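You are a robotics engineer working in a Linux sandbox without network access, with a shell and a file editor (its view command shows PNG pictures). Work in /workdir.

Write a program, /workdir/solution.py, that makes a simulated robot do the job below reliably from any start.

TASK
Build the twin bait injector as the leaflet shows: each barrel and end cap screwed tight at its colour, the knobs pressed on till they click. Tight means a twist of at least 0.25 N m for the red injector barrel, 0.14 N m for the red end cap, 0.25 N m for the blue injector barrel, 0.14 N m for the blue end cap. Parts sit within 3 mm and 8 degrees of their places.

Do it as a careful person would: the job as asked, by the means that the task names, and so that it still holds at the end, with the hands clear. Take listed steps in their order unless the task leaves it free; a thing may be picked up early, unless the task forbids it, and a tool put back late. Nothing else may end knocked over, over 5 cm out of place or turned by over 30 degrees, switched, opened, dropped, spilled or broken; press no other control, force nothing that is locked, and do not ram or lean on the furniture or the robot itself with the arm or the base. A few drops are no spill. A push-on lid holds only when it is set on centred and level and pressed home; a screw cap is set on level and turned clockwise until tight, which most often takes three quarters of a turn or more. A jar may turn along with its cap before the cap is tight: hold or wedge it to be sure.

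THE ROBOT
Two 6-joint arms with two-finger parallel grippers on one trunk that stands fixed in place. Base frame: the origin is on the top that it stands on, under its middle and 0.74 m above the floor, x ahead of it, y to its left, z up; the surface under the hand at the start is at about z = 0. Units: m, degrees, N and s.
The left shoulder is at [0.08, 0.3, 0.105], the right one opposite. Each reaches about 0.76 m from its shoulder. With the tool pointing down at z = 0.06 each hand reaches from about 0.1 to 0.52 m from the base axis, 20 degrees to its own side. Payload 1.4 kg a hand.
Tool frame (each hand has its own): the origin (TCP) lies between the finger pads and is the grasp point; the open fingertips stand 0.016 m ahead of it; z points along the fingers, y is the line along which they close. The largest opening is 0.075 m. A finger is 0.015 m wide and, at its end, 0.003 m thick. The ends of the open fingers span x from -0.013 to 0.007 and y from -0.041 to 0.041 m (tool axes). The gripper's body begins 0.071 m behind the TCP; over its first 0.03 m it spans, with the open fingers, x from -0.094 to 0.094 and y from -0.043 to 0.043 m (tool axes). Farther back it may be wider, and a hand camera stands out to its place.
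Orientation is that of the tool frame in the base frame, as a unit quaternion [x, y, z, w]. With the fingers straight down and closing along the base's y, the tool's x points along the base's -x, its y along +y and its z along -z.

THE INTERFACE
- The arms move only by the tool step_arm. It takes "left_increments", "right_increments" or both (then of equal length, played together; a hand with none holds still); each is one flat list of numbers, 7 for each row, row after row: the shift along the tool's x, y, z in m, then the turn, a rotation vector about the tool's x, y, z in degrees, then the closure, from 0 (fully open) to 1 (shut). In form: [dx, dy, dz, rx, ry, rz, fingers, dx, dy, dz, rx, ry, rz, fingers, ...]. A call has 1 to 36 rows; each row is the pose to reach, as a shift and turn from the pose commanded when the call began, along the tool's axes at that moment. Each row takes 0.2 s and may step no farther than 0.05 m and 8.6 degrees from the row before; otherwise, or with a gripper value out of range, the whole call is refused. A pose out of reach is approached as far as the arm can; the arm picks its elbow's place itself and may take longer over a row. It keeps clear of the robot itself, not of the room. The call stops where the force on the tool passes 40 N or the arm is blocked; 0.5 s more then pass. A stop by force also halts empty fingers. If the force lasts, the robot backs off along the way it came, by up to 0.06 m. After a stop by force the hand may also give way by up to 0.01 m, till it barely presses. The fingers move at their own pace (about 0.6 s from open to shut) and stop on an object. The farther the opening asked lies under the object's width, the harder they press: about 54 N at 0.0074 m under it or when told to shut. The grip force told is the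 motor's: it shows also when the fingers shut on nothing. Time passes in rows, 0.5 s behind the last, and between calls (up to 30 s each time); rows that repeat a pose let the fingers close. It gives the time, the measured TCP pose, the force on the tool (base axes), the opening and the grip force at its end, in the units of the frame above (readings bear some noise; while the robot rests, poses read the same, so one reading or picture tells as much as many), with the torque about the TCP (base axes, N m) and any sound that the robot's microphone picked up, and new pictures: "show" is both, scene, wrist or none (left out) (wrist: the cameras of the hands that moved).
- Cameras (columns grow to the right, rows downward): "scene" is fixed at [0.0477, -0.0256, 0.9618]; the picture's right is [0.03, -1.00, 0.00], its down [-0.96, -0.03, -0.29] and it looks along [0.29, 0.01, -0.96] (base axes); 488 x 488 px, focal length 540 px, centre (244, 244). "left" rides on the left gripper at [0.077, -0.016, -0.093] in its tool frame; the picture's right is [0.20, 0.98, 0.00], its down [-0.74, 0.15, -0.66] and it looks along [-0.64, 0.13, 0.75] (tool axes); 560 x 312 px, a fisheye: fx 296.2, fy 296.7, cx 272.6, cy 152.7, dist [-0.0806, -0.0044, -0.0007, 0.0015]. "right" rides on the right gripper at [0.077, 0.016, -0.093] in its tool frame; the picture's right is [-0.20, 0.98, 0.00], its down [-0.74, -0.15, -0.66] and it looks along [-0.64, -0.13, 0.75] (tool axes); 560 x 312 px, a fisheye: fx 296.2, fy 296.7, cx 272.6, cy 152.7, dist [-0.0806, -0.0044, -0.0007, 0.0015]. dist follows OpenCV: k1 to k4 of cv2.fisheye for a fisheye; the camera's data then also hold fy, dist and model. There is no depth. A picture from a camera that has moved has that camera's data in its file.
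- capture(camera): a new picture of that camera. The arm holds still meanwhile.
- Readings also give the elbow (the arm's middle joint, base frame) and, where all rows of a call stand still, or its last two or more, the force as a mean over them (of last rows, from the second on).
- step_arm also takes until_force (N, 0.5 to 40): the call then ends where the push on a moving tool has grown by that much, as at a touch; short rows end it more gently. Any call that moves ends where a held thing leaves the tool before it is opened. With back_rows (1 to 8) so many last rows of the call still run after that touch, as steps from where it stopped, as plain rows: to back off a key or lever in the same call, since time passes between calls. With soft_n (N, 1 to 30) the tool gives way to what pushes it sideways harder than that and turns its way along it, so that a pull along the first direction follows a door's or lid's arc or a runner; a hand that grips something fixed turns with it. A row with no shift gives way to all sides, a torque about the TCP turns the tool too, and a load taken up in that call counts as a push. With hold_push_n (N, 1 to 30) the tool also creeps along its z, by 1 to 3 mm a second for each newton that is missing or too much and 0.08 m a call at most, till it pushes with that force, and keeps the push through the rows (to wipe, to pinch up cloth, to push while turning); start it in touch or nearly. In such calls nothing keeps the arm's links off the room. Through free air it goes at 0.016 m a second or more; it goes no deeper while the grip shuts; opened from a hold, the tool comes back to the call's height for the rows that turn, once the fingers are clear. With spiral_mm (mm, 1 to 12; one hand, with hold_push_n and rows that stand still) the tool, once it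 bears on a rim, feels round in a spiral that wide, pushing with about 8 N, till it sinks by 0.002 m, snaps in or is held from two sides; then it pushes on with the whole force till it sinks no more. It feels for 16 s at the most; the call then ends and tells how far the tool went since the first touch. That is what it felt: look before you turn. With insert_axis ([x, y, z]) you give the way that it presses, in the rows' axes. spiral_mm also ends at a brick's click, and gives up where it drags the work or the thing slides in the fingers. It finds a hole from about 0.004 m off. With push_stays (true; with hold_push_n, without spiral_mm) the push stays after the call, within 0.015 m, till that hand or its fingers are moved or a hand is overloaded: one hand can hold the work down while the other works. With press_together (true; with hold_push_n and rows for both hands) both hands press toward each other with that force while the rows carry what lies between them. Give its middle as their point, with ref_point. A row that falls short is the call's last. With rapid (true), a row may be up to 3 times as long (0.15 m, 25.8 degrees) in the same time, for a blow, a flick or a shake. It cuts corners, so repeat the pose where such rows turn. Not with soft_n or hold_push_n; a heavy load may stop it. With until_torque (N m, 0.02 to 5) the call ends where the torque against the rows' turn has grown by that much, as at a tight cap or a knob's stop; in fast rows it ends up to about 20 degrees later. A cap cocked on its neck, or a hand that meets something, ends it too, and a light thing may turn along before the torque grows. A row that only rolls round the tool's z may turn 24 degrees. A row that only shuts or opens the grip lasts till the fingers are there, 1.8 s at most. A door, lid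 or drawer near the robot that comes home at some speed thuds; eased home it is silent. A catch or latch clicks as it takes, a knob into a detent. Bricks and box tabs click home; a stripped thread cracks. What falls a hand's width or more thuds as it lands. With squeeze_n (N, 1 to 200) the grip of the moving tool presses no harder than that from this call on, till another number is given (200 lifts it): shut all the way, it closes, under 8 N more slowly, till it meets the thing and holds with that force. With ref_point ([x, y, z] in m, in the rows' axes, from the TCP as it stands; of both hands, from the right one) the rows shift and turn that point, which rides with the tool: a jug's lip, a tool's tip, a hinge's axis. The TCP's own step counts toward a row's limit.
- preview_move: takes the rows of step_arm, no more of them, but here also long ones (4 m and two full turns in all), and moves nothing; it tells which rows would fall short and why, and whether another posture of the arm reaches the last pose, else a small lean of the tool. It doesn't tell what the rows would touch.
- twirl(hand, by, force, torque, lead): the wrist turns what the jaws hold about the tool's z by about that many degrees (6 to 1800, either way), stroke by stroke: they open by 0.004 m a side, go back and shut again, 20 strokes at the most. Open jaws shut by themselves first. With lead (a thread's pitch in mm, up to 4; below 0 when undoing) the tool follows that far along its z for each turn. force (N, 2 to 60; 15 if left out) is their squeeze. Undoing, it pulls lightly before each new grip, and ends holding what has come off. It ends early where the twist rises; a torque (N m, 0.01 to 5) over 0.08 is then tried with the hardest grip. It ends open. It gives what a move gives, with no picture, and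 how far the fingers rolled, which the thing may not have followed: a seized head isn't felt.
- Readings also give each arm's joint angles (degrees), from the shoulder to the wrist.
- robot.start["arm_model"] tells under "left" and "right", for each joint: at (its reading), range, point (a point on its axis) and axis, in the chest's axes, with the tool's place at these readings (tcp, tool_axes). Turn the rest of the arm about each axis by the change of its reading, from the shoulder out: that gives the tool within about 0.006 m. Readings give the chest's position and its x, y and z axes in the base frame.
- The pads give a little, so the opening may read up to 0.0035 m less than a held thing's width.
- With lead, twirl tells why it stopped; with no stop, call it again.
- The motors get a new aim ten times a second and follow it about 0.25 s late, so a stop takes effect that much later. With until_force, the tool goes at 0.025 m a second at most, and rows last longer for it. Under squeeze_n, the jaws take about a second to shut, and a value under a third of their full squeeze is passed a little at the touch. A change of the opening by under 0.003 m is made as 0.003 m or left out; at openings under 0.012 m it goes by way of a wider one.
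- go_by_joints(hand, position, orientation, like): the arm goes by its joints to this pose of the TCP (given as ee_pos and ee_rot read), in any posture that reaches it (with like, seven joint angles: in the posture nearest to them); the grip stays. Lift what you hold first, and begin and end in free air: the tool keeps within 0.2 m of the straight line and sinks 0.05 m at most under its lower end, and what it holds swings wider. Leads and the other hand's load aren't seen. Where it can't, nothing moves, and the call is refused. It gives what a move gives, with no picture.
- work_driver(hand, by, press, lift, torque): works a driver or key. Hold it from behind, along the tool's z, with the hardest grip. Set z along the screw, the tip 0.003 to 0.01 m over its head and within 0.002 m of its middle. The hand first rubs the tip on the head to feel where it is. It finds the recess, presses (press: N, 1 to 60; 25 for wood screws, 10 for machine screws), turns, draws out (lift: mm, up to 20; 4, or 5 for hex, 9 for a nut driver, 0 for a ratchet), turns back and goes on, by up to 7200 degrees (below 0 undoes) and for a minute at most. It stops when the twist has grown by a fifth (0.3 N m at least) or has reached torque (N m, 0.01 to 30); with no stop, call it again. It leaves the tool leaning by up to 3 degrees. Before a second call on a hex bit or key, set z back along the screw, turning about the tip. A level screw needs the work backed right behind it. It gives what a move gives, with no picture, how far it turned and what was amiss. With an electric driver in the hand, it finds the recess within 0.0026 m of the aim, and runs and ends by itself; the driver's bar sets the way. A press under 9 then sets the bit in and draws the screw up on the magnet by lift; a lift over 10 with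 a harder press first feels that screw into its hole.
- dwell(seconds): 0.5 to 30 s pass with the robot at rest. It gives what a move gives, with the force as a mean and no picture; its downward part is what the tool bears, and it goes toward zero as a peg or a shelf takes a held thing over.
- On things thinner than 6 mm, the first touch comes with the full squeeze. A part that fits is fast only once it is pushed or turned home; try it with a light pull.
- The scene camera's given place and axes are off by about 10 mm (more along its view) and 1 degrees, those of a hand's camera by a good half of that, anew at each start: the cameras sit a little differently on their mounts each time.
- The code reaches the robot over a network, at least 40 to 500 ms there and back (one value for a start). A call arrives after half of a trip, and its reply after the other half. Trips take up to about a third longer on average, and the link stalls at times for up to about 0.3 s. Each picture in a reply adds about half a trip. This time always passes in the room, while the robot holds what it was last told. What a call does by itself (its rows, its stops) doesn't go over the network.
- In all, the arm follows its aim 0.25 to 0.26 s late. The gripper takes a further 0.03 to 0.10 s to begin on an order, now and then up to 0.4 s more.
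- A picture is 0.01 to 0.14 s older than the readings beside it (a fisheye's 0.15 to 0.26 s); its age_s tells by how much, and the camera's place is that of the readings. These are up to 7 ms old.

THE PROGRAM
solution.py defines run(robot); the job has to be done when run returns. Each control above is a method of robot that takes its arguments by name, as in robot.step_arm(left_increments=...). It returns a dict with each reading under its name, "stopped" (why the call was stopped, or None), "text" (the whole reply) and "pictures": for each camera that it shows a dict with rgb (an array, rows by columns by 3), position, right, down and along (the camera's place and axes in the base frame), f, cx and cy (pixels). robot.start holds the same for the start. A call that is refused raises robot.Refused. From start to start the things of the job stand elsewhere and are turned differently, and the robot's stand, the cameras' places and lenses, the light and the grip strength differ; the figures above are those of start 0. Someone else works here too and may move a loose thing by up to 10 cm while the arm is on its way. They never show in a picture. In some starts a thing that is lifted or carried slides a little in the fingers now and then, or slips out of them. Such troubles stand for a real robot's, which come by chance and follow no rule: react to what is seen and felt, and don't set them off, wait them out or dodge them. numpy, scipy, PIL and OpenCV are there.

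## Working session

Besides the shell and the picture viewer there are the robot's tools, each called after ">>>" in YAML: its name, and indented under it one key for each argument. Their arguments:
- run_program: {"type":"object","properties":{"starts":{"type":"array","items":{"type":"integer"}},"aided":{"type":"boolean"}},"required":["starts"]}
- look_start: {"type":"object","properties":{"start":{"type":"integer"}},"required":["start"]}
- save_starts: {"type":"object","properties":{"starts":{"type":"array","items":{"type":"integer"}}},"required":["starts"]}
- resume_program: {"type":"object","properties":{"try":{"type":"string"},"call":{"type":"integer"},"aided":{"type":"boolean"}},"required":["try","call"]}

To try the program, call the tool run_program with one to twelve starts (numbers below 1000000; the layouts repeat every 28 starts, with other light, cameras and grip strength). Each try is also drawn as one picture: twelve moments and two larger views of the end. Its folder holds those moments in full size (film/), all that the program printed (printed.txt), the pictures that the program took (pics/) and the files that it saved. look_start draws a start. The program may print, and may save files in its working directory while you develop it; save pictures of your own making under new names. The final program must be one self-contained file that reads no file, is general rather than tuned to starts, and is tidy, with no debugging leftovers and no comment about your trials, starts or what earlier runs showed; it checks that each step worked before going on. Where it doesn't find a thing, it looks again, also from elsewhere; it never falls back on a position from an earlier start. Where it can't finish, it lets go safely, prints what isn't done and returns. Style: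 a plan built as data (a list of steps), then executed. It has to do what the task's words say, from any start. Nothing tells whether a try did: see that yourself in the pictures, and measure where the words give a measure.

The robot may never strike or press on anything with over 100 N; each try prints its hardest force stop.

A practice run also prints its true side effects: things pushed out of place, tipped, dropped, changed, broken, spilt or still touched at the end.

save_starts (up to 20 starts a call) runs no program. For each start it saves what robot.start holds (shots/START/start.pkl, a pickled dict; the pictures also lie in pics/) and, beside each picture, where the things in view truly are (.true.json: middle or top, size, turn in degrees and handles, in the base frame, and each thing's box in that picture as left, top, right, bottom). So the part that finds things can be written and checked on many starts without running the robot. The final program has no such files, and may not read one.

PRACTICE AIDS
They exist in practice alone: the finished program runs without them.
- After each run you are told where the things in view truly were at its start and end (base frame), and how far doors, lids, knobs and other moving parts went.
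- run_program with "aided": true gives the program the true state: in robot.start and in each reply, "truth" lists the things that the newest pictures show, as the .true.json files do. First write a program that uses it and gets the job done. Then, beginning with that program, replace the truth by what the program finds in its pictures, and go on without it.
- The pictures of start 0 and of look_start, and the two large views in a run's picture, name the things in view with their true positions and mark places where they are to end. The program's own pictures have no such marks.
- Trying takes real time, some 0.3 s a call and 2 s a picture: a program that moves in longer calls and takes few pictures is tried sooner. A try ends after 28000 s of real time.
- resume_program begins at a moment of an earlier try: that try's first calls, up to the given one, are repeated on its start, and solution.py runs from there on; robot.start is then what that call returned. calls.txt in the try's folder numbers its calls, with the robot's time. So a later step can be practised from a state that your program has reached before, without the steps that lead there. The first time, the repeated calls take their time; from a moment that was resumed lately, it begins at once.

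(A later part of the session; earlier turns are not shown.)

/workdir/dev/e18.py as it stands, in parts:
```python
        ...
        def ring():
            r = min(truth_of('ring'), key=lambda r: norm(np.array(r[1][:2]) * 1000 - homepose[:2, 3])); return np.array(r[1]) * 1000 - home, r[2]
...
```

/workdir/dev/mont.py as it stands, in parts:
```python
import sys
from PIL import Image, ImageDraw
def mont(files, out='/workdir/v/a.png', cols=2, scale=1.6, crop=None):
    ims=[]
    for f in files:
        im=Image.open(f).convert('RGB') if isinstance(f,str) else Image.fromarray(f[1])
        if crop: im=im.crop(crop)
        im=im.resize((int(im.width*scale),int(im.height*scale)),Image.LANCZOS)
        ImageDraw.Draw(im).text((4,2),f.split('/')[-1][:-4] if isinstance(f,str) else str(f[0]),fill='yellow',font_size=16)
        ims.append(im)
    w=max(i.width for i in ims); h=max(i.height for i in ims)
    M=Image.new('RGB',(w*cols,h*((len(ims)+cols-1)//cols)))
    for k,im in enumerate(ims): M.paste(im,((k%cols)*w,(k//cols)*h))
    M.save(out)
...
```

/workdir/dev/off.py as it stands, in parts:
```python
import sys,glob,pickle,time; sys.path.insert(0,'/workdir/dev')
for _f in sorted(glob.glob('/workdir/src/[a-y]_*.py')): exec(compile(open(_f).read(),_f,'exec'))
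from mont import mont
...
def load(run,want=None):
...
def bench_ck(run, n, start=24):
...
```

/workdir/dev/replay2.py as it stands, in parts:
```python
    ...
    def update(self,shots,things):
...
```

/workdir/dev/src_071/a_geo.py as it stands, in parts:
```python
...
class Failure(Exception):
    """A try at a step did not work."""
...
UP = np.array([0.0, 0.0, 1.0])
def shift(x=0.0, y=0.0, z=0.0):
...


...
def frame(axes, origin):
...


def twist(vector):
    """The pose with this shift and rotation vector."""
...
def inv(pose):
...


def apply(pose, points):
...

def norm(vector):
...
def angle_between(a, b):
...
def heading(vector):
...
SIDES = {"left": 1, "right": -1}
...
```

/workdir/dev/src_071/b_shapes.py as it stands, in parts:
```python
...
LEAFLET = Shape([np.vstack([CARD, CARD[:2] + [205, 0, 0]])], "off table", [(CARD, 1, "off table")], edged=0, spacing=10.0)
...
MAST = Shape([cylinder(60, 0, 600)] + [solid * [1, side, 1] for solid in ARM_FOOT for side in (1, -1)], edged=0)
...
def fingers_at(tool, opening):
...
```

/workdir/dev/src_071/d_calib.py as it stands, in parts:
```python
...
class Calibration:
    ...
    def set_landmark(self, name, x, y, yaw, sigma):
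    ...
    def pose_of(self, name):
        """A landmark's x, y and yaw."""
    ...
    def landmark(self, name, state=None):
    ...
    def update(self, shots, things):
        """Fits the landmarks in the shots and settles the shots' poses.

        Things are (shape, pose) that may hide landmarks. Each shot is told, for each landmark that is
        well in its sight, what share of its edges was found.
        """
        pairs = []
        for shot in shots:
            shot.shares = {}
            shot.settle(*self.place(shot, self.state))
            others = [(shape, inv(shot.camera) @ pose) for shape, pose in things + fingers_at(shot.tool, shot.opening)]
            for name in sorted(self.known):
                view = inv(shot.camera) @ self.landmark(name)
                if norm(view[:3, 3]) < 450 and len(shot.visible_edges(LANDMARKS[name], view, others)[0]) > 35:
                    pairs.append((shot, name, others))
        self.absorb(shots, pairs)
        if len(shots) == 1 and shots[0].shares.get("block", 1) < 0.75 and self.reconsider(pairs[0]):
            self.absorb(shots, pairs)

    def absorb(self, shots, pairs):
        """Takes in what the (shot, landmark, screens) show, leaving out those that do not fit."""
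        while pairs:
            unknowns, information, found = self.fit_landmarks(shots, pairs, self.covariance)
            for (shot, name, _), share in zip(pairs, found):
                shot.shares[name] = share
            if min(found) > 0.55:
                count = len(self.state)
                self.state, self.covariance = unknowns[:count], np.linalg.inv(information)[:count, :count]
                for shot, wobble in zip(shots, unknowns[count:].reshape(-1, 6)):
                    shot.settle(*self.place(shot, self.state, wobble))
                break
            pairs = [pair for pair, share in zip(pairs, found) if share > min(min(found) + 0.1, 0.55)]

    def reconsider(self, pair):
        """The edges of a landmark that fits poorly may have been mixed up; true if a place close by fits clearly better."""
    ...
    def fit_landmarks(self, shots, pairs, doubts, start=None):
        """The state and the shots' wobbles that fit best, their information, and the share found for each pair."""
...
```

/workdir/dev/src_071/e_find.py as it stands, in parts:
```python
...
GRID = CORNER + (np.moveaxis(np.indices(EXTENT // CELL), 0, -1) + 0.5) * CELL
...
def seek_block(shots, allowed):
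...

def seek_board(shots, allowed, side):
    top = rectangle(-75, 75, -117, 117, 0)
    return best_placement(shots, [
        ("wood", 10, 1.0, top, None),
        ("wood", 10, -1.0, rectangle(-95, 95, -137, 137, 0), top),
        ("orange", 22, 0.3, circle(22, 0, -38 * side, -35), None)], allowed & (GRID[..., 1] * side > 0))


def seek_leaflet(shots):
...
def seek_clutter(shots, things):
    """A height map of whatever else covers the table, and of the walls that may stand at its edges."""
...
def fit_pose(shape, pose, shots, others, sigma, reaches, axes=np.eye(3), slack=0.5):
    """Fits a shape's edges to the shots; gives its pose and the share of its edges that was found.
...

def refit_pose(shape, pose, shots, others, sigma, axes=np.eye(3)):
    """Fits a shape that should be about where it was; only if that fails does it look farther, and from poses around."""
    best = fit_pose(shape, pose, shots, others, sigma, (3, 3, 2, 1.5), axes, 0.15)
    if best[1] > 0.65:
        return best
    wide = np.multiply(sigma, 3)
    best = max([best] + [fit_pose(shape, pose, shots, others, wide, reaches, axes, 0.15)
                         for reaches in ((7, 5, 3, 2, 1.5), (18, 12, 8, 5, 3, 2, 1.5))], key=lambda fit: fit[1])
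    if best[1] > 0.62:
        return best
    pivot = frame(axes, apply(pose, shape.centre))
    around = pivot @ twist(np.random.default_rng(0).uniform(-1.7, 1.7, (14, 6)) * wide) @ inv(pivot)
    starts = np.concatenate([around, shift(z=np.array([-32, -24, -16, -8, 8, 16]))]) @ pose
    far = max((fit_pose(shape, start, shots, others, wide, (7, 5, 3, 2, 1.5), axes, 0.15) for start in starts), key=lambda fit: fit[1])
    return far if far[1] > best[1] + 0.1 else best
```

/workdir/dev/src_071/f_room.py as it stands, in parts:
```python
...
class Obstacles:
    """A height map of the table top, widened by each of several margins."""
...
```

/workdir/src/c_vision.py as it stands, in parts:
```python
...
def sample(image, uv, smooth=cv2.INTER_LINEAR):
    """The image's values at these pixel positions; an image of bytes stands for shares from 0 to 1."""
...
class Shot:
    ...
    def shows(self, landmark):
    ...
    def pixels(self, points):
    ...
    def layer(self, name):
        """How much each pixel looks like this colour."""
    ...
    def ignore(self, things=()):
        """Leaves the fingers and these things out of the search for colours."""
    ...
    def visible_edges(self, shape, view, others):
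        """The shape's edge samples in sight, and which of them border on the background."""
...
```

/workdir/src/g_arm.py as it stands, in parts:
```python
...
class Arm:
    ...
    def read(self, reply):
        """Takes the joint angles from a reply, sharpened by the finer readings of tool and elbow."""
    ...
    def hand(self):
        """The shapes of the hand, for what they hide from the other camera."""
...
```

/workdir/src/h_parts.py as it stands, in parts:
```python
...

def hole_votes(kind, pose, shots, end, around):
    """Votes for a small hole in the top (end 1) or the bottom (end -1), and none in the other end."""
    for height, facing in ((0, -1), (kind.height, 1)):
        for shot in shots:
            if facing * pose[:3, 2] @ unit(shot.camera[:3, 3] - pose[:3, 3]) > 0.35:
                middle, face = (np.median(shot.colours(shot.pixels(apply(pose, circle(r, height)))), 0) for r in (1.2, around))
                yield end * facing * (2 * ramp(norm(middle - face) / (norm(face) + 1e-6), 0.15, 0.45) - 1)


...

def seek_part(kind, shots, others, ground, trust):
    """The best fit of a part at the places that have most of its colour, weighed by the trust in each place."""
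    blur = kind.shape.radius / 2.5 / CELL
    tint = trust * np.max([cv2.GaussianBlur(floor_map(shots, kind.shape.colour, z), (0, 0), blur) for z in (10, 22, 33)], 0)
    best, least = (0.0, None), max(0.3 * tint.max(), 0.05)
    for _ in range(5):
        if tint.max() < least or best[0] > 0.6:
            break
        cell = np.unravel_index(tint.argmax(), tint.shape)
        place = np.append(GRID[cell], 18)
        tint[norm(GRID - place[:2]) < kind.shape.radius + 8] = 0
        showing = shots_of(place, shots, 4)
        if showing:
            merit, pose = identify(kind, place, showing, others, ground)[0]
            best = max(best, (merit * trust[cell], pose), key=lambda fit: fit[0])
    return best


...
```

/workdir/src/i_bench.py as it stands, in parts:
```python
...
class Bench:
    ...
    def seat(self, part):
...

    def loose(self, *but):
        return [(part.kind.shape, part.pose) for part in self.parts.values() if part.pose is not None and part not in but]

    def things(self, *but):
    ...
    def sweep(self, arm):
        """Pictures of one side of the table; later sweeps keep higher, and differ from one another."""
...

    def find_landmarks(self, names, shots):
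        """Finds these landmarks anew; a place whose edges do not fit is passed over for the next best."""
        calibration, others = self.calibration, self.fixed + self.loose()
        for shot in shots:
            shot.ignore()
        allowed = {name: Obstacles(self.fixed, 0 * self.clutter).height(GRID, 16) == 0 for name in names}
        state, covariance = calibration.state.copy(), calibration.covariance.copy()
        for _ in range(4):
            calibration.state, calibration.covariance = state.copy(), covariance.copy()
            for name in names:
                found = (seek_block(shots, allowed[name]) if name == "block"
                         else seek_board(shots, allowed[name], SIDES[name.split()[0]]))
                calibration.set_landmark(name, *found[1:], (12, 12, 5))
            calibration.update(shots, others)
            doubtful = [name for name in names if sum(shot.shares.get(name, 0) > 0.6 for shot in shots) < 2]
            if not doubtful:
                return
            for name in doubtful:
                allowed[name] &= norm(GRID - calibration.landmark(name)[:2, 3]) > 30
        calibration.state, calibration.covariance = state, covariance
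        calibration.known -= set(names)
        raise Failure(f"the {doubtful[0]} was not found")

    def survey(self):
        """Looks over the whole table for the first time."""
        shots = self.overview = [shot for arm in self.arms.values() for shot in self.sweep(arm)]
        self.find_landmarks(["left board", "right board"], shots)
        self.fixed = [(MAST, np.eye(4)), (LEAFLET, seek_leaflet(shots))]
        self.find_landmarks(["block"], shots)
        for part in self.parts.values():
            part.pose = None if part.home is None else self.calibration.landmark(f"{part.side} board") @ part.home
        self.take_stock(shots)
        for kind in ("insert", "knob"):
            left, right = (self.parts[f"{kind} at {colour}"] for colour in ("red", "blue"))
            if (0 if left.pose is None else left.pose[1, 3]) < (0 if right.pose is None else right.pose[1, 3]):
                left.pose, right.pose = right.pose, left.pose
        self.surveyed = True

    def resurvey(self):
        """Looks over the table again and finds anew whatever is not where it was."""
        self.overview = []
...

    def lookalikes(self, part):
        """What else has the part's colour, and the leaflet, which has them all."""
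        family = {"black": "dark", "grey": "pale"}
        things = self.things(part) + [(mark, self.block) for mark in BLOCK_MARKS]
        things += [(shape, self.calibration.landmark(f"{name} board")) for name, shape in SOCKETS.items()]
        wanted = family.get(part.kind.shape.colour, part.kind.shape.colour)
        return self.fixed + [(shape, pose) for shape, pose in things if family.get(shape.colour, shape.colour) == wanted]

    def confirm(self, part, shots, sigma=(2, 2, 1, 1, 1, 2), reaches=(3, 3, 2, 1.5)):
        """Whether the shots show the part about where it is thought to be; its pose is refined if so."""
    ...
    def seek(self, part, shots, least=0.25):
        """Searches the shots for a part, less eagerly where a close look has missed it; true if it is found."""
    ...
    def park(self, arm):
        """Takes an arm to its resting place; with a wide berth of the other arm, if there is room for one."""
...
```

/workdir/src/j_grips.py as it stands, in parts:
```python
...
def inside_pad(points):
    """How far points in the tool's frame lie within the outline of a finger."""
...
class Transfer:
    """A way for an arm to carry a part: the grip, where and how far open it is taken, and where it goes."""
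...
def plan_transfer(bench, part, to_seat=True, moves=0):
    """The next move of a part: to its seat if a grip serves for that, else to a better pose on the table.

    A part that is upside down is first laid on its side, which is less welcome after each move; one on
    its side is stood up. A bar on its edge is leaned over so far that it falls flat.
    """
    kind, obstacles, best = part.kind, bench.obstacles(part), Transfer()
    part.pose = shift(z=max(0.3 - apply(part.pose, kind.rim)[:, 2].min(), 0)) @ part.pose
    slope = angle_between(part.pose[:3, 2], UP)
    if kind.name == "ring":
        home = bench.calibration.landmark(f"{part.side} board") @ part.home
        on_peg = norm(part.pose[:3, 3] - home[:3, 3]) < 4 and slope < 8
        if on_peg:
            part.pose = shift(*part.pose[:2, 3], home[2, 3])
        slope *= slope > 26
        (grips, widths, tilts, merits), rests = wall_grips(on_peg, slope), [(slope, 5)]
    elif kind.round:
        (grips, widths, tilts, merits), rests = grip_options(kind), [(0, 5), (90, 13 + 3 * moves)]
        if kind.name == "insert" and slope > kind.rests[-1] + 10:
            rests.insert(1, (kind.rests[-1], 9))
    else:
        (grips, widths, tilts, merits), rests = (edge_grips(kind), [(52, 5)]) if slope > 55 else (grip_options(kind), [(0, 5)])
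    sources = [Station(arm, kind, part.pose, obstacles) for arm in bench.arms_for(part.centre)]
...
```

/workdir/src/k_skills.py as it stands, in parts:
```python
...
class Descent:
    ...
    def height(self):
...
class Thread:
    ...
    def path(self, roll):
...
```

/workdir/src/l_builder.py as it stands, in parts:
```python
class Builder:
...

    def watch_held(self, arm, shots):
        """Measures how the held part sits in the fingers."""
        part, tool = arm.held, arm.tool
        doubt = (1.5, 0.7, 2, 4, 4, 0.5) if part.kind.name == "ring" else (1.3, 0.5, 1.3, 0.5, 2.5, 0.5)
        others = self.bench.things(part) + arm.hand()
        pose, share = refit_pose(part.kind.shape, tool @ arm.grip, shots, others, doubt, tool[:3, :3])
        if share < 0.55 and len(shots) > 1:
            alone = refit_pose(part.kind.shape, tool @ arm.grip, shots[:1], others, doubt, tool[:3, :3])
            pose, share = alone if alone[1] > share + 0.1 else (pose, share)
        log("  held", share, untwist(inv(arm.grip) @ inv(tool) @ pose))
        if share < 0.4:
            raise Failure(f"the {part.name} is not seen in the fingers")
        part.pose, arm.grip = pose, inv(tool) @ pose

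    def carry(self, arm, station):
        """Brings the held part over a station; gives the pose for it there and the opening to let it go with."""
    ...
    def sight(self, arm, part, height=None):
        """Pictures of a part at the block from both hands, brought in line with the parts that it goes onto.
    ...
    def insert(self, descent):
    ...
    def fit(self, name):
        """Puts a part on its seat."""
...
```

```bash
cd /workdir; cp -r src dev/src_074; cat > dev/t2.py <<'E'
import os; os.environ['OMP_NUM_THREADS']=os.environ['OPENBLAS_NUM_THREADS']='1'
exec(open('/workdir/dev/off.py').read())
import re
def log(*a): pass
for run in sys.argv[1:]:
    looks=set()
    for l in open(glob.glob('/workdir/runs/%s*/log.txt'%run)[0]):
        m=re.search(r"^ *(\d+) .*look {",l)
        if m: looks.add(int(m.group(1)))
    cks=sorted(int(f.split('_')[-1][:-4]) for f in glob.glob('/workdir/runs/%s*/ck_*.pkl'%run))
    ck=cks[1]; B,b=bench_ck(run,ck); c=b.calibration; cal,S,D=load(run,lambda n:ck<n<=cks[2]+40 and n in looks)
    print(run,c.state[-6:].round())
    for s in S:
        old=c.state[-6:].copy(); c.update([s],b.loose())
        print('  ',s.n,s.name[0],{k[0]:round(float(v),2) for k,v in s.shares.items()},(c.state[-6:]-old).round(1) if np.abs(c.state[-6:]-old).max()>1.5 else '', np.sqrt(np.diag(c.covariance))[-6:].round(1) if np.abs(c.state[-6:]-old).max()>1.5 else '')
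E
python3 dev/t2.py 074_start162 074_start156 > v/o1.txt & python3 dev/t2.py 074_start143 074_start145 > v/o2.txt; wait; cat v/o1.txt v/o2.txt
```

```text
074_start162 [ 352.  286.  271.  308. -186.  279.]
   65 l {'b': 0.5, 'r': 0.75}  
   67 l {'b': 0.51, 'r': 0.88}  
   69 l {'b': 0.88, 'l': 0.8, 'r': 0.93} [ -0.6 -18.7   0.1   0.2   0.2   0. ] [2.7 2.5 0.4 2.2 2.3 0.3]
   72 r {'b': 0.71}  
   74 r {'b': 0.82, 'l': 0.66, 'r': 0.86} [ 0.4 -0.1 -0.  -2.5  3.6 -0.3] [2.5 2.5 0.4 2.7 2.3 0.4]
   76 r {'b': 0.7, 'l': 0.22, 'r': 0.63} [-0.   0.2  0.1  1.7 -0.2  0.2] [2.5 2.5 0.4 2.5 2.3 0.4]
   79 l {}  
   81 l {}  
   83 l {}  
   91 l {}  
   94 l {'b': 0.72, 'r': 0.84}  
   96 r {'b': 0.91, 'r': 0.42}  
   99 l {'b': 0.69, 'r': 0.8}  
   100 r {'b': 0.86, 'r': 0.31}  
   112 l {'b': 0.71, 'r': 0.93}  
   113 r {'b': 0.89, 'r': 0.34}  
074_start156 [ 366.  238.  269.  381. -264.  261.]
   66 l {'b': 0.52, 'r': 0.89}  
   68 l {'b': 0.8, 'l': 0.48}  
   70 l {'b': 0.95}  
   73 r {'b': 0.86, 'l': 0.66} [ -0.9 -17.8  -0.5   0.2   0.1   0. ] [2.4 2.7 0.4 2.4 2.5 0.3]
   75 r {'b': 0.66, 'l': 0.78, 'r': 0.88} [  0.6   0.5  -0.1 -14.4   6.2  -0.7] [2.4 2.5 0.4 2.8 2.5 0.4]
   77 r {'b': 0.7}  
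   80 l {'b': 0.85, 'l': 0.16}  
   82 l {'l': 0.27}  
   84 l {'b': 0.77, 'l': 0.23}  
   89 l {'b': 0.84, 'l': 1.0} [ 6.  13.3  0.   0.2  0.1  0. ] [2.9 2.8 0.5 2.6 2.5 0.4]
   92 l {'b': 0.73, 'l': 0.86}  
   94 r {'b': 0.88, 'r': 0.52}  
   97 l {'b': 0.77, 'l': 1.0}  
   98 r {'b': 0.87, 'r': 0.14}  
   110 l {'b': 0.76, 'l': 0.96}  
   111 r {'b': 0.8, 'r': 0.04}  
   115 r {}  
   117 r {}  
074_start143 [ 292.  315.  243.  359. -226.  283.]
   66 l {'b': 0.64}  
   68 l {'b': 0.53, 'r': 0.72}  
   70 l {'b': 0.77, 'r': 0.71}  
   73 r {'b': 0.8}  
   75 r {'b': 0.87, 'l': 0.87} [ -1.9 -15.4  -0.4   0.2   0.1   0. ] [2.7 2.3 0.4 2.3 2.4 0.3]
   77 r {'b': 0.89, 'l': 0.53}  
   80 l {'l': 0.83}  
   82 l {'b': 0.27}  
   84 l {'b': 0.98}  
074_start145 [ 340.  332.  274.  328. -155.  264.]
   65 l {'b': 0.64, 'r': 0.98}  
   67 l {'b': 0.81, 'r': 0.4}  
   69 l {'b': 0.92}  
   72 r {'b': 0.91}  
   74 r {'b': 0.81, 'r': 0.96}  
   76 r {'b': 0.83, 'l': 0.82, 'r': 1.0} [ 2.5 -6.6  0.4 -0.2 -0.1 -0. ] [2.9 2.4 0.4 2.1 2.3 0.3]
   79 l {'l': 0.84}  
   81 l {'l': 0.9}  
   83 l {'l': 0.76}  
   85 l {'l': 0.98}  
   91 l {'l': 1.0}  
   94 l {'b': 0.96}  
   100 l {'r': 0.98}  
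   102 l {'b': 0.77, 'r': 0.97}  
   104 l {'b': 0.46, 'r': 0.49}  
   113 l {'b': 0.85, 'r': 0.41}  
   116 l {}  
```

```bash
cd /workdir; cat > dev/e1.py <<'E'
import sys; sys.path.insert(0,'/workdir/dev'); from ed import *
sub('d_calib.py','''self.reconsider(pairs[0]):
            self.absorb(shots, pairs)''','''self.reconsider(pairs[0]):
            self.absorb(shots, pairs[:1])''')
sub('d_calib.py','''        """Takes in what the (shot, landmark, screens) show, leaving out those that do not fit."""
        while pairs:
            unknowns, information, found = self.fit_landmarks(shots, pairs, self.covariance)
            for (shot, name, _), share in zip(pairs, found):
                shot.shares[name] = share
            if min(found) > 0.55:
                count = len(self.state)
''','''        """Takes in what the (shot, landmark, screens) show, leaving out those that do not fit.

        A board that seems to leap in a single shot has had its edges mixed up.
        """
        count = len(self.state)
        while pairs:
            unknowns, information, found = self.fit_landmarks(shots, pairs, self.covariance)
            for k, (shot, name, _) in enumerate(pairs):
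                leap = norm((unknowns[:count] - self.state)[self.index[name][:2]])
                shot.shares[name] = found[k] = 0.0 if len(shots) == 1 and name != "block" and leap > 5 else found[k]
            if min(found) > 0.55:
''')
E
python3 dev/e1.py; cat > dev/t2.py <<'E'
import os,sys; os.environ['OMP_NUM_THREADS']=os.environ['OPENBLAS_NUM_THREADS']='1'
src=open('/workdir/dev/off.py').read()
if sys.argv[1]=='old': src=src.replace('/workdir/src/','/workdir/dev/src_074/')
exec(src)
import re
def log(*a): pass
for run in sys.argv[2:]:
    run='074_start'+run; looks=set()
    for l in open(glob.glob('/workdir/runs/%s*/log.txt'%run)[0]):
        m=re.search(r"^ *(\d+) .*look {",l)
        if m: looks.add(int(m.group(1)))
    cks=sorted(int(f.split('_')[-1][:-4]) for f in glob.glob('/workdir/runs/%s*/ck_*.pkl'%run))
    ck=[k for k in cks if k<70][-1]; B,b=bench_ck(run,ck); c=b.calibration; cal,S,D=load(run,lambda n:ck<n<=300 and n in looks); A={}; s0=c.state[-6:].copy(); at=ck; far=0
    for s in S:
        k=max(k for k in cks if k<s.n)
        if k!=at: at=k; b=bench_ck(run,k)[1]
        c.update([s],b.loose()); far=np.maximum(far,np.abs(c.state[-6:]-s0))
        for k,v in s.shares.items(): A.setdefault(s.name[0]+k[0],[]).append(v)
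    print(run[-3:],sys.argv[1],far.round()[[0,1,3,4]],' '.join('%s %d %.2f'%(k,len(v),np.mean(v)) for k,v in sorted(A.items())),'poor block',sum(v<.68 for v in A['lb']+A['rb']),flush=True)
E
python3 dev/t2.py old 162 156 143 145 153 166 142 165 > v/o1.txt & python3 dev/t2.py new 162 156 143 145 153 166 142 165 > v/o2.txt; wait; cat v/o1.txt v/o2.txt | sort
```

```text
142 new [4. 3. 4. 3.] lb 23 0.81 ll 15 0.82 rb 23 0.88 rl 9 0.71 rr 8 0.93 poor block 3
142 old [4. 9. 4. 3.] lb 23 0.81 ll 14 0.73 rb 23 0.88 rl 9 0.72 rr 8 0.93 poor block 3
143 new [1. 1. 0. 0.] lb 17 0.82 ll 5 0.78 lr 5 0.96 rb 7 0.82 rl 2 0.49 rr 3 0.95 poor block 1
143 old [14. 20.  1.  1.] lb 17 0.80 ll 5 0.63 lr 5 0.72 rb 7 0.80 rl 2 0.70 rr 3 0.87 poor block 4
145 new [4. 3. 0. 0.] lb 21 0.82 ll 12 0.99 lr 17 0.92 rb 10 0.82 rl 1 0.00 rr 3 0.99 poor block 2
145 old [8. 7. 1. 1.] lb 21 0.77 ll 12 0.76 lr 16 0.83 rb 10 0.81 rl 1 0.82 rr 3 0.95 poor block 4
153 new [3. 3. 4. 2.] lb 23 0.83 ll 19 0.78 rb 21 0.88 rl 11 0.82 rr 3 0.96 poor block 2
153 old [4. 9. 2. 4.] lb 23 0.83 ll 19 0.88 rb 21 0.86 rl 11 0.81 rr 3 0.97 poor block 1
156 new [3. 2. 1. 1.] lb 28 0.81 ll 25 0.95 lr 3 0.92 rb 23 0.86 rl 2 0.49 rr 20 0.98 poor block 2
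156 old [ 6. 18. 16.  6.] lb 28 0.83 ll 23 0.85 lr 4 0.76 rb 23 0.86 rl 2 0.72 rr 20 0.49 poor block 2
162 new [2. 3. 1. 2.] lb 15 0.80 ll 8 0.87 lr 12 0.91 rb 22 0.87 rl 3 0.83 rr 28 0.93 poor block 1
162 old [ 2. 19.  8.  4.] lb 15 0.76 ll 6 0.47 lr 12 0.80 rb 23 0.87 rl 3 0.57 rr 28 0.54 poor block 3
165 new [2. 3. 2. 4.] lb 33 0.74 ll 11 0.72 lr 12 0.97 rb 27 0.84 rl 12 0.91 rr 15 0.97 poor block 11
165 old [1. 4. 2. 5.] lb 33 0.76 ll 11 0.94 lr 12 0.92 rb 27 0.84 rl 13 0.86 rr 15 0.97 poor block 11
166 new [1. 0. 1. 0.] lb 25 0.80 ll 14 0.93 lr 8 0.87 rb 22 0.90 rr 19 0.98 poor block 4
166 old [1. 0. 1. 0.] lb 25 0.80 ll 14 0.93 lr 8 0.87 rb 22 0.90 rr 19 0.98 poor block 4
```

```bash
cd /workdir; sed -i 's/^        for k,v in s.shares.items(): A/        if os.environ.get("V"): print(s.n,s.name[0],{k[0]:round(float(v),2) for k,v in s.shares.items()},c.state[-9:].round(1),s.q.round())\n&/' dev/t2.py; V=1 python3 dev/t2.py new 165 | grep " l " | head -40
```

```text
65 l {'b': 0.59, 'r': 0.89} [ 211.2   23.6  102.3  301.4  282.1  269.9  271.3 -241.3  292.8] [-54.   9. 107.  55. -19. -46.]
67 l {'b': 0.86, 'r': 0.97} [ 211.1   23.6  102.4  301.3  282.1  270.   271.3 -241.2  292.8] [-70. -12. 130.  21.   6.  26.]
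69 l {'b': 0.91} [ 211.1   23.6  102.5  301.3  282.1  270.   271.3 -241.2  292.8] [-44.  25.  91.  79. -14.  80.]
79 l {'b': 0.76, 'l': 1.0} [ 211.    26.6  102.9  301.1  280.5  270.   270.  -236.8  293.3] [-36. -27. 140.  54. -16. -54.]
81 l {'b': 0.72, 'l': 0.0} [ 211.    26.5  102.7  301.1  280.5  270.   269.9 -236.9  293.3] [-54. -14. 133.  58.  19.  42.]
83 l {'b': 0.58, 'l': 1.0} [ 211.    26.   102.5  300.7  284.2  270.1  270.  -236.9  293.3] [-51. -11. 130.  60.   0. -36.]
88 l {'b': 0.35, 'l': 1.0} [ 211.    26.   102.5  300.8  284.2  270.1  270.  -236.9  293.3] [-51. -11. 129.  61.  -1. -38.]
91 l {'b': 0.75, 'r': 1.0} [ 210.3   27.2  102.5  299.8  285.4  270.2  270.1 -237.2  293. ] [-62.  30.  76.  75.  -1.   3.]
96 l {'b': 0.71, 'r': 0.98} [ 210.5   27.1  102.6  299.4  285.5  270.3  271.1 -237.1  293.1] [-62.  25.  83.  69.  -1.   3.]
110 l {'b': 0.7, 'r': 0.93} [ 210.5   27.1  102.6  299.5  285.5  270.3  271.1 -237.2  293.1] [-62.  27.  78.  74.  -1.   3.]
129 l {'b': 0.67} [ 210.6   25.5  102.9  299.4  285.1  270.4  271.7 -237.8  293.1] [-12.  14. 112.  69. -37. -36.]
133 l {'b': 0.62} [ 211.4   26.7  102.9  299.4  284.9  270.4  271.7 -237.8  293.1] [-12.  14. 112.  69. -37. -36.]
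139 l {'b': 0.65} [ 211.5   27.2  102.9  299.5  284.8  270.4  271.7 -237.8  293.1] [-12.  15. 113.  69. -37. -36.]
144 l {'b': 0.63} [ 211.6   27.5  102.9  299.5  284.8  270.4  271.7 -237.8  293.1] [-12.  15. 113.  69. -37. -36.]
151 l {'b': 0.6} [ 211.7   27.5  102.9  299.5  284.8  270.4  271.8 -237.8  293.1] [-12.  15. 113.  69. -37. -36.]
155 l {} [ 211.7   27.5  102.9  299.5  284.8  270.4  271.8 -237.8  293.1] [-22.  16. 118.  78.  54.  46.]
157 l {} [ 211.7   27.5  102.9  299.5  284.8  270.4  271.8 -237.8  293.1] [ 13.  -0. 122.  64.  19. 106.]
159 l {'l': 1.0} [ 211.5   27.4  102.8  299.5  284.8  270.4  271.8 -237.7  293.1] [ 21.  -3. 123.  60. -15.  -3.]
166 l {'l': 0.97} [ 211.5   27.4  102.8  299.4  284.8  270.4  271.8 -237.7  293.1] [ 22.  -6. 122.  62. -16.  -3.]
169 l {'b': 0.78, 'r': 0.98} [ 211.2   27.2  102.8  299.3  284.8  270.4  272.5 -237.   292.8] [-51.  24.  86.  68. -19.   2.]
174 l {'b': 0.75, 'r': 0.98} [ 211.2   27.   102.8  299.3  284.8  270.4  272.6 -237.   292.9] [-51.  25.  87.  67. -19.   1.]
181 l {'b': 0.85, 'r': 0.98} [ 211.3   27.1  102.8  299.3  284.8  270.4  272.8 -236.9  293. ] [-51.  25.  80.  74. -19.   1.]
207 l {'b': 0.78} [ 211.3   27.2  102.8  299.7  285.   270.4  272.8 -237.3  293. ] [  4.   4.  96.  84. -40. -97.]
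211 l {'b': 0.81} [ 211.3   27.3  102.8  299.8  285.1  270.4  272.8 -237.2  293. ] [  4.   4.  96.  84. -40. -97.]
221 l {'b': 0.81} [ 211.3   27.3  102.7  299.9  285.1  270.4  272.7 -237.2  293. ] [  4.   4.  96.  84. -40. -98.]
225 l {} [ 211.3   27.3  102.7  299.9  285.1  270.4  272.7 -237.2  293. ] [ 1. 19. 98. 43. -1. -2.]
227 l {'l': 0.98} [ 211.3   27.2  102.7  299.9  285.1  270.4  272.7 -237.2  293. ] [ 13.  35.  74.  65. -19. -94.]
229 l {'l': 0.99} [ 211.2   27.2  102.7  299.9  285.1  270.4  272.6 -237.2  293. ] [ 23.  18.  97.  62.  -6. 104.]
234 l {'l': 0.95} [ 211.2   27.2  102.7  299.8  285.1  270.4  272.6 -237.2  293. ] [ 23.  18. 100.  59.  -6. 105.]
237 l {'b': 0.75} [ 211.    27.2  102.7  299.8  285.1  270.4  272.4 -237.2  293. ] [-50.  35.  78.  74.   6. -41.]
243 l {'b': 0.76} [ 211.1   27.2  102.7  299.8  285.1  270.4  272.4 -237.3  292.9] [-35.  10. 107.  51. -17. -55.]
245 l {'b': 0.79, 'r': 0.98} [ 211.1   27.3  102.7  299.8  285.1  270.4  272.3 -237.1  293. ] [-49.  14. 102.  44.   6.  17.]
247 l {'b': 0.77} [ 211.1   27.2  102.7  299.9  285.1  270.4  272.3 -237.2  293. ] [-13.   3. 127.  41. -32. 104.]
252 l {'b': 0.9} [ 211.2   27.1  102.5  299.8  285.1  270.4  272.3 -237.3  293. ] [-13.   5. 129.  38. -33. 104.]
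255 l {'r': 0.98} [ 210.9   26.6  102.3  299.8  285.1  270.4  272.3 -237.3  293. ] [-38. -23. 151. -10.  -2.  -2.]
261 l {'b': 0.74} [ 211.    26.2  102.6  299.9  285.1  270.4  272.3 -237.3  293. ] [-60. -12. 136.  38.   9. -73.]
263 l {'b': 0.79} [ 211.1   26.2  102.5  299.9  285.1  270.4  272.3 -237.3  292.9] [-56.  43.  65.  81.  17.  16.]
265 l {'b': 0.85, 'r': 0.98} [ 210.9   26.4  102.7  299.9  285.1  270.3  272.2 -237.3  292.9] [-39.  25.  77.  78.  -0.  -4.]
270 l {'b': 0.85, 'r': 1.0} [ 210.8   26.2  102.7  299.9  285.   270.3  272.2 -237.3  292.9] [-39.  25.  81.  73.  -1.  -4.]
273 l {'b': 0.73, 'l': 0.0} [ 210.8   26.2  102.8  299.9  285.1  270.3  272.2 -237.3  292.9] [-56.  15.  88.  76.  -1.  97.]
```

```bash
cd /workdir; cat > dev/e2.py <<'E'
import sys; sys.path.insert(0,'/workdir/dev'); from ed import *
# A
sub('e_find.py','def seek_board(shots, allowed, side):','def seek_board(shots, allowed, side, yaws):')
sub('e_find.py','allowed & (GRID[..., 1] * side > 0))','allowed & (GRID[..., 1] * side > 0), yaws)')
cut('i_bench.py','    def find_landmarks(self','    def lookalikes(self','''    def find_landmarks(self, names, shots):
        """Finds these landmarks anew; a place whose edges do not fit is passed over for the next best.

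        A board without its ring looks the same when turned round, so a known one is sought about its last heading.
        """
        calibration, others = self.calibration, self.fixed + self.loose()
        for shot in shots:
            shot.ignore()
        allowed = {name: Obstacles(self.fixed, 0 * self.clutter).height(GRID, 16) == 0 for name in names}
        yaws = {name: calibration.pose_of(name)[2] + np.arange(-60, 61, 6) if self.surveyed else range(0, 360, 6) for name in names}
        state, covariance, known = calibration.state, calibration.covariance, set(calibration.known)
        for _ in range(4):
            calibration.state, calibration.covariance = state.copy(), covariance.copy()
            for name in names:
                found = (seek_block(shots, allowed[name]) if name == "block"
                         else seek_board(shots, allowed[name], SIDES[name.split()[0]], yaws[name]))
                calibration.set_landmark(name, *found[1:], (12, 12, 5))
            calibration.update(shots, others)
            doubtful = [name for name in names if sum(shot.shares.get(name, 0) > 0.6 for shot in shots) < 2]
            if not doubtful:
                return
            for name in doubtful:
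                allowed[name] &= norm(GRID - calibration.landmark(name)[:2, 3]) > 30
        calibration.state, calibration.covariance, calibration.known = state, covariance, known
        calibration.update(shots, others)
        raise Failure(f"the {doubtful[0]} was not found")

    def survey(self):
        """Looks over the whole table for the first time."""
        self.calibration.known.clear()
        shots = self.overview = [shot for arm in self.arms.values() for shot in self.sweep(arm)]
        self.find_landmarks(["left board", "right board"], shots)
        self.fixed = [(MAST, np.eye(4)), (LEAFLET, seek_leaflet(shots))]
        self.find_landmarks(["block"], shots)
        self.take_stock(shots)
        for kind in ("insert", "knob"):
            left, right = (self.parts[f"{kind} at {colour}"] for colour in ("red", "blue"))
            if (0 if left.pose is None else left.pose[1, 3]) < (0 if right.pose is None else right.pose[1, 3]):
                left.pose, right.pose = right.pose, left.pose
        self.surveyed = True

    def resurvey(self):
        """Looks over the table again and finds anew whatever is not where it was."""
        self.overview = []
        for arm in self.arms.values():
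            self.park(arm)
        shots = self.overview = [shot for arm in self.arms.values() for shot in self.sweep(arm)]
        self.calibration.update(shots, self.loose())
        if sum(shot.shows("block") for shot in shots) < 2:
            self.find_landmarks(["block"], shots)
        for name in ("left board", "right board"):
            if sum(shot.shares.get(name, 0) > 0.8 for shot in shots) < 2:
                with suppress(Failure):
                    self.find_landmarks([name], shots)
        self.take_stock(shots)

    def home(self, part):
        """The pose of a part in its holder on a board."""
        return self.calibration.landmark(f"{part.side} board") @ part.home

    def on_peg(self, ring):
        """Whether a ring still sits on a peg; that peg's board is then brought in line with it."""
        for owner in (part for part in self.parts.values() if part.kind is ring.kind):
            board, off = f"{owner.side} board", ring.pose[:3, 3] - self.home(owner)[:3, 3]
            if norm(off[:2]) < 22 and abs(off[2]) < 4.5 and angle_between(ring.pose[:3, 2], UP) < 8:
                if norm(off[:2]) > 2.5:
                    self.calibration.set_landmark(board, *self.calibration.pose_of(board) + [*off[:2], 0], (2, 2, 1))
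                ring.pose = shift(*ring.pose[:2, 3], owner.home[2, 3])
                return True
        return False

    def take_stock(self, shots):
        """Finds the parts that are not yet fitted: where they were, in their holders or anywhere; then what else is in the way."""
        missing = [part for part in self.parts.values() if part.fitted is None and not self.confirm(part, shots)]
        for part in missing:
            part.pose = None if part.home is None or part.handled else self.home(part)
        missing = [part for part in missing if not self.confirm(part, shots)]
        for part in missing:
            part.pose = None
        for part in missing:
            self.seek(part, shots)
        for shot in shots:
            shot.ignore()
        self.clutter = seek_clutter(shots, self.things())

''')
# B
sub('j_grips.py','''    kind, obstacles, best = part.kind, bench.obstacles(part), Transfer()
''','''    kind, best = part.kind, Transfer()
    on_peg = kind.name == "ring" and bench.on_peg(part)
    obstacles = bench.obstacles(part)
''')
cut('j_grips.py','        home = bench.calibration.landmark(f"{part.side} board")','        slope *= slope > 26','')
# F
sub('h_parts.py','''            best = max(best, (merit * trust[cell], pose), key=lambda fit: fit[0])''',
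'''            middle = np.argmin(norm(GRID - apply(pose, kind.shape.centre)[:2]))
            best = max(best, (merit * min(trust[cell], trust.flat[middle]), pose), key=lambda fit: fit[0])''')
# C
cut('e_find.py','def refit_pose(',None,'''def refit_pose(shape, pose, shots, others, sigma, axes=np.eye(3), possible=None):
    """Fits a shape that should be about where it was; only if that fails does it look farther, among the possible poses."""
    def best_of(starts, reaches):
        fits = [fit_pose(shape, start, shots, others, wide, reach, axes, 0.15) for start, reach in product(starts, reaches)]
        return max((fit for fit in fits if possible is None or possible(fit[0])), key=lambda fit: fit[1], default=(pose, 0.0))

    best, wide = fit_pose(shape, pose, shots, others, sigma, (3, 3, 2, 1.5), axes, 0.15), np.multiply(sigma, 3)
    if best[1] > 0.65:
        return best
    best = max(best, best_of([pose], [(7, 5, 3, 2, 1.5), (18, 12, 8, 5, 3, 2, 1.5)]), key=lambda fit: fit[1])
    if best[1] > 0.62:
        return best
    pivot = frame(axes, apply(pose, shape.centre))
    around = pivot @ twist(np.random.default_rng(0).uniform(-1.7, 1.7, (14, 6)) * wide) @ inv(pivot)
    far = best_of(np.concatenate([around, shift(z=np.array([-32, -24, -16, -8, 8, 16]))]) @ pose, [(7, 5, 3, 2, 1.5)])
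    return far if far[1] > best[1] + 0.1 else best
''')
cut('l_builder.py','    def watch_held(','        log("  held"','''    def watch_held(self, arm, shots):
        """Measures how the held part sits in the fingers."""
        part, tool = arm.held, arm.tool
        doubt = (1.5, 0.7, 2, 4, 4, 0.5) if part.kind.name == "ring" else (1.3, 0.5, 1.3, 0.5, 2.5, 0.5)
        others = self.bench.things(part) + arm.hand()

        def measure(shots):
            return refit_pose(part.kind.shape, tool @ arm.grip, shots, others, doubt, tool[:3, :3],
                              lambda pose: inside_pad(apply(inv(tool) @ pose, part.kind.skin)).max() > 0)

        pose, share = measure(shots)
        if share < 0.55 and len(shots) > 1:
            alone = measure(shots[:1])
            pose, share = alone if alone[1] > share + 0.1 else (pose, share)
''')
E
python3 dev/e2.py; grep -n "^import\|^from" src/*.py; sed -n 1,60p src/b_shapes.py
```

```text
src/a_geo.py:5:from collections import Counter, namedtuple
src/a_geo.py:6:from contextlib import suppress
src/a_geo.py:7:from itertools import islice, product
src/a_geo.py:9:import cv2
src/a_geo.py:10:import numpy as np
src/a_geo.py:11:from scipy.spatial import ConvexHull
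src/a_geo.py:12:from scipy.spatial.transform import Rotation


# ---------------------------------------------------------------- shapes


def circle(radius, z, x=0.0, y=0.0):
    count = 48 if radius > 10 else 32 if radius > 4 else 16
    angle = np.arange(count) * 2 * np.pi / count
    radius = radius / np.sqrt(np.cos(np.pi / count))
    return np.stack([x + radius * np.cos(angle), y + radius * np.sin(angle), np.full(count, float(z))], 1)


def rectangle(x0, x1, y0, y1, z):
    return np.array([[x0, y0, z], [x1, y0, z], [x1, y1, z], [x0, y1, z]], float)


def box(x0, x1, y0, y1, z0, z1):
    return np.vstack([rectangle(x0, x1, y0, y1, z0), rectangle(x0, x1, y0, y1, z1)])


def lathe(*profile, x=0.0, y=0.0):
    """A convex body of revolution from (radius, height) pairs."""
    widest = max(radius for radius, _ in profile)
    return np.vstack([circle(widest, z) * [radius / widest, radius / widest, 1] for radius, z in profile]) + [x, y, 0]


def cylinder(radius, z0, z1, x=0.0, y=0.0):
    return lathe((radius, z0), (radius, z1), x=x, y=y)


def along(a, b, spacing):
    count = max(1, round(norm(b - a) / spacing))
    return a + (b - a) * ((np.arange(count) + 0.5) / count)[:, None]


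class Shape:
    """Convex solids, and the edges by which a camera knows them.

    Loops are further edges on a top (+1) or bottom (-1) face, such as the rim of a hole or a
    painted patch, each with the colour that it encloses if that is a dependable one.
    """

    def __init__(self, solids, colour=None, loops=(), edged=None, spacing=3.0):
        self.solids, self.colour = solids, colour
        self.corners = np.vstack(solids)
        self.centre = (self.corners.min(0) + self.corners.max(0)) / 2
        self.radius = norm(self.corners - self.centre).max()
        hulls = [ConvexHull(solid) for solid in solids]
        planes = [np.unique(hull.equations.round(5), axis=0) for hull in hulls]
        self.planes = np.vstack(planes)
        self.triangles = np.vstack([hull.points[hull.simplices] for hull in hulls])
        self.first_plane = np.cumsum([0] + [len(p) for p in planes[:-1]])
        edges = []
        for hull in hulls[:edged]:
            for face, others in enumerate(hull.neighbors):
                for corner, other in enumerate(others):
                    one, two = hull.equations[face, :3], hull.equations[other, :3]
                    if other > face and one @ two < 0.9999:
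                        a, b = hull.points[np.delete(hull.simplices[face], corner)]
                        edges.append((a, b, one, two, one + two, one @ two < 0.9, ""))
```

```bash
cd /workdir; cat > dev/e3.py <<'E'
import sys; sys.path.insert(0,'/workdir/dev'); from ed import *
sub('i_bench.py','''            self.find_landmarks(["block"], shots)
        for name in ("left''','''            self.find_landmarks(["block"], shots)
        self.place_fitted()
        for name in ("left''')
sub('i_bench.py','''        for part in self.parts.values():
            if part.fitted is not None:
                part.pose = self.block @ part.fitted
        if arm.held:''','''        self.place_fitted()
        if arm.held:''')
sub('i_bench.py','''    def loose(self''','''    def place_fitted(self):
        for part in self.parts.values():
            if part.fitted is not None:
                part.pose = self.block @ part.fitted

    def loose(self''')
sub('h_parts.py','''def hole_votes(''','''def tint(shape, pose, shots, others):
    """How much a shape has its colour just inside those of its outlines that are in sight."""
    likeness = [[]]
    for shot in shots:
        view = inv(shot.camera)
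        chosen, outline = shot.visible_edges(shape, view @ pose, [(other, view @ place) for other, place in others])
        inner = (shape.points - 1.5 * shape.outward)[chosen[outline]]
        likeness.append(sample(shot.layer(shape.colour), shot.pixels(apply(pose, inner))))
    return np.concatenate(likeness).sum() / max(sum(map(len, likeness)), 1)


def hole_votes(''')
sub('h_parts.py','''    tint = trust * np.max(''','''    shade = trust * np.max(''')
t=open('/workdir/src/h_parts.py').read(); i=t.index('def seek_part'); open('/workdir/src/h_parts.py','w').write(t[:i]+t[i:].replace('tint','shade'))
E
python3 dev/e3.py; cat > dev/t3.py <<'E'
import os,sys; os.environ['OMP_NUM_THREADS']=os.environ['OPENBLAS_NUM_THREADS']='1'
exec(open('/workdir/dev/off.py').read())
import re
for run in sys.argv[1:]:
    run='074_start'+run; C=[]
    for l in open(glob.glob('/workdir/runs/%s*/log.txt'%run)[0]):
        m=re.search(r"^ *(\d+) +\d+ +\d+ check (.*) ([\d.]+) \[(.*)\]",l)
        if m: C.append((int(m.group(1)),m.group(2),float(m.group(3)),np.array(m.group(4).split(),float)))
    cks=sorted(int(f.split('_')[-1][:-4]) for f in glob.glob('/workdir/runs/%s*/ck_*.pkl'%run))
    cal,S,D=load(run,lambda n:any(c[0]-3<=n<=c[0] for c in C)); out=[]
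    for n,name,share,off in C:
        k=min([k for k in cks if k>=n],default=cks[-1]); b=bench_ck(run,k)[1]; p=b.parts[name]; sh=[s for s in S if n-3<=s.n<=n][-2:]
        pose=b.seat(p)@twist(off); others=b.things(p)+[f for s in sh for f in fingers_at(s.tool,s.opening)]
        out.append('%s %.2f/%.2f'%(p.kind.name,share,tint(p.kind.shape,pose,sh,others)))
    print(run[-3:],'; '.join(out).replace('0.','.'),flush=True)
E
python3 dev/t3.py 145 140 142 143 148 149 > v/o1.txt & python3 dev/t3.py 153 156 159 162 165 166 > v/o2.txt; wait; cat v/o1.txt v/o2.txt
```

```text
145 insert .57/.00; insert .55/.00; insert .43/.00; insert .68/.00; insert .46/.00; insert .76/.00; insert .40/.00; insert .67/.00; insert .42/.00; insert .58/.00; insert .48/.00; insert .50/.00
140 insert .73/.47; insert .79/.52; ring .68/.57; ring .62/.58; ring .71/.56; ring .71/.70; ring .72/.71; ring .76/.61; barrel .72/.66; barrel .85/.86; barrel .60/.48; barrel .81/.61; brace .86/.91; rod .68/.91; rod .68/.94; cap .81/.84; cap .84/.89; cap .79/.77; cap .74/.85; link .83/.77; knob .79/.96; knob .72/.98
142 insert .76/.53; insert .58/.63; ring .68/.74; ring .73/.80; ring .70/.57; ring .83/.61; barrel .77/.79; barrel .77/.84; barrel .70/.49; barrel .79/.66; brace .74/.83; rod .75/.76; rod .49/.38; rod .44/.67; rod .67/.77; cap .87/.92; cap .69/.88; cap .62/.77; cap .74/.89; link .83/.75; knob .83/.97; knob .73/.98
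143 insert .68/.59; insert .82/.63; ring .67/.58; ring .60/.57; ring .73/.57; ring .74/.63; ring .76/.62; ring .77/.68; barrel .76/.77; barrel .83/.86; barrel .70/.61; barrel .88/.67; brace .87/.87; rod .75/.85; rod .47/.69; rod .45/.82; cap .83/.87; cap .78/.88; cap .71/.83; cap .78/.87; link .91/.98; knob .85/.97; knob .69/.97
148 insert .86/.51; insert .64/.69; ring .83/.62; ring .79/.59; barrel .76/.67; barrel .85/.85; barrel .82/.59; barrel .76/.64; brace .88/.88; rod .75/.83; rod .72/.88; cap .80/.85; cap .72/.88; cap .74/.76; cap .77/.89; link .74/.82; knob .72/.99; knob .73/.98
149 insert .76/.53; insert .77/.61; ring .76/.67; ring .75/.82; ring .61/.52; ring .72/.99; ring .70/.49; ring .77/.70; ring .79/.73; ring .73/.65; barrel .72/.82; barrel .81/.81; barrel .73/.57; barrel .87/.67; brace .90/.88; rod .79/.91; rod .69/.93; cap .77/.85; cap .78/.87; cap .80/.85; cap .92/.90; link .85/.83; knob .85/.97; knob .80/.98
153 insert .80/.60; insert .73/.34; insert .67/.43; insert .78/.46; ring .80/.70; ring .75/.56; barrel .76/.77; barrel .83/.86; barrel .64/.46; barrel .88/.66; brace .77/.88; rod .62/.85; rod .68/.91; cap .73/.87; cap .74/.91; cap .68/.78; cap .89/.86; link .89/.92; knob .88/.97; knob .72/.99
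156 insert .70/.50; insert .81/.48; ring .72/.53; ring .68/.68; ring .71/.69; ring .70/.72; barrel .73/.71; barrel .73/.85; barrel .67/.56; barrel .86/.66; brace .80/.89; rod .68/.93; rod .68/.95; cap .77/.85; cap .81/.94; cap .74/.69; cap .86/.83; link .93/1.00; knob .76/.97; knob .75/.99
159 insert .77/.67; insert .76/.66; ring .82/.47; ring .80/.69; barrel .76/.83; barrel .88/.84; barrel .80/.64; barrel .91/.70; brace .93/.89; rod .75/.91; rod .73/.92; cap .77/.89; cap .89/.90; cap .82/.86; cap .77/.83; link .69/.91; knob .82/1.00; knob .81/.99
162 insert .81/.51; insert .67/.54; ring .67/.57; ring .62/.57; ring .68/.67; ring .75/.49; barrel .70/.72; barrel .80/.84; barrel .71/.60; barrel .88/.67
165 insert .74/.44; insert .55/.61; ring .72/.32; ring .71/.45; barrel .66/.75; barrel .78/.84; barrel .28/.00; barrel .21/.00; barrel .67/.48; barrel .85/.65; brace .80/.90; rod .72/.89; rod .64/.95; cap .78/.90; cap .76/.90; cap .78/.90; cap .84/.90; link .92/.88; knob .77/.91; knob .72/.99
166 insert .78/.45; insert .78/.51; ring .63/.37; ring .67/.86; ring .81/.84; ring .72/.82; barrel .67/.74; barrel .72/.85; barrel .74/.57; barrel .86/.63; brace .79/.86; rod .60/.78; rod .71/.89; rod .51/.89; cap .82/.81; cap .69/.92; cap .79/.71; cap .76/.89; link .74/.88; knob .84/1.00; knob .76/.99
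```

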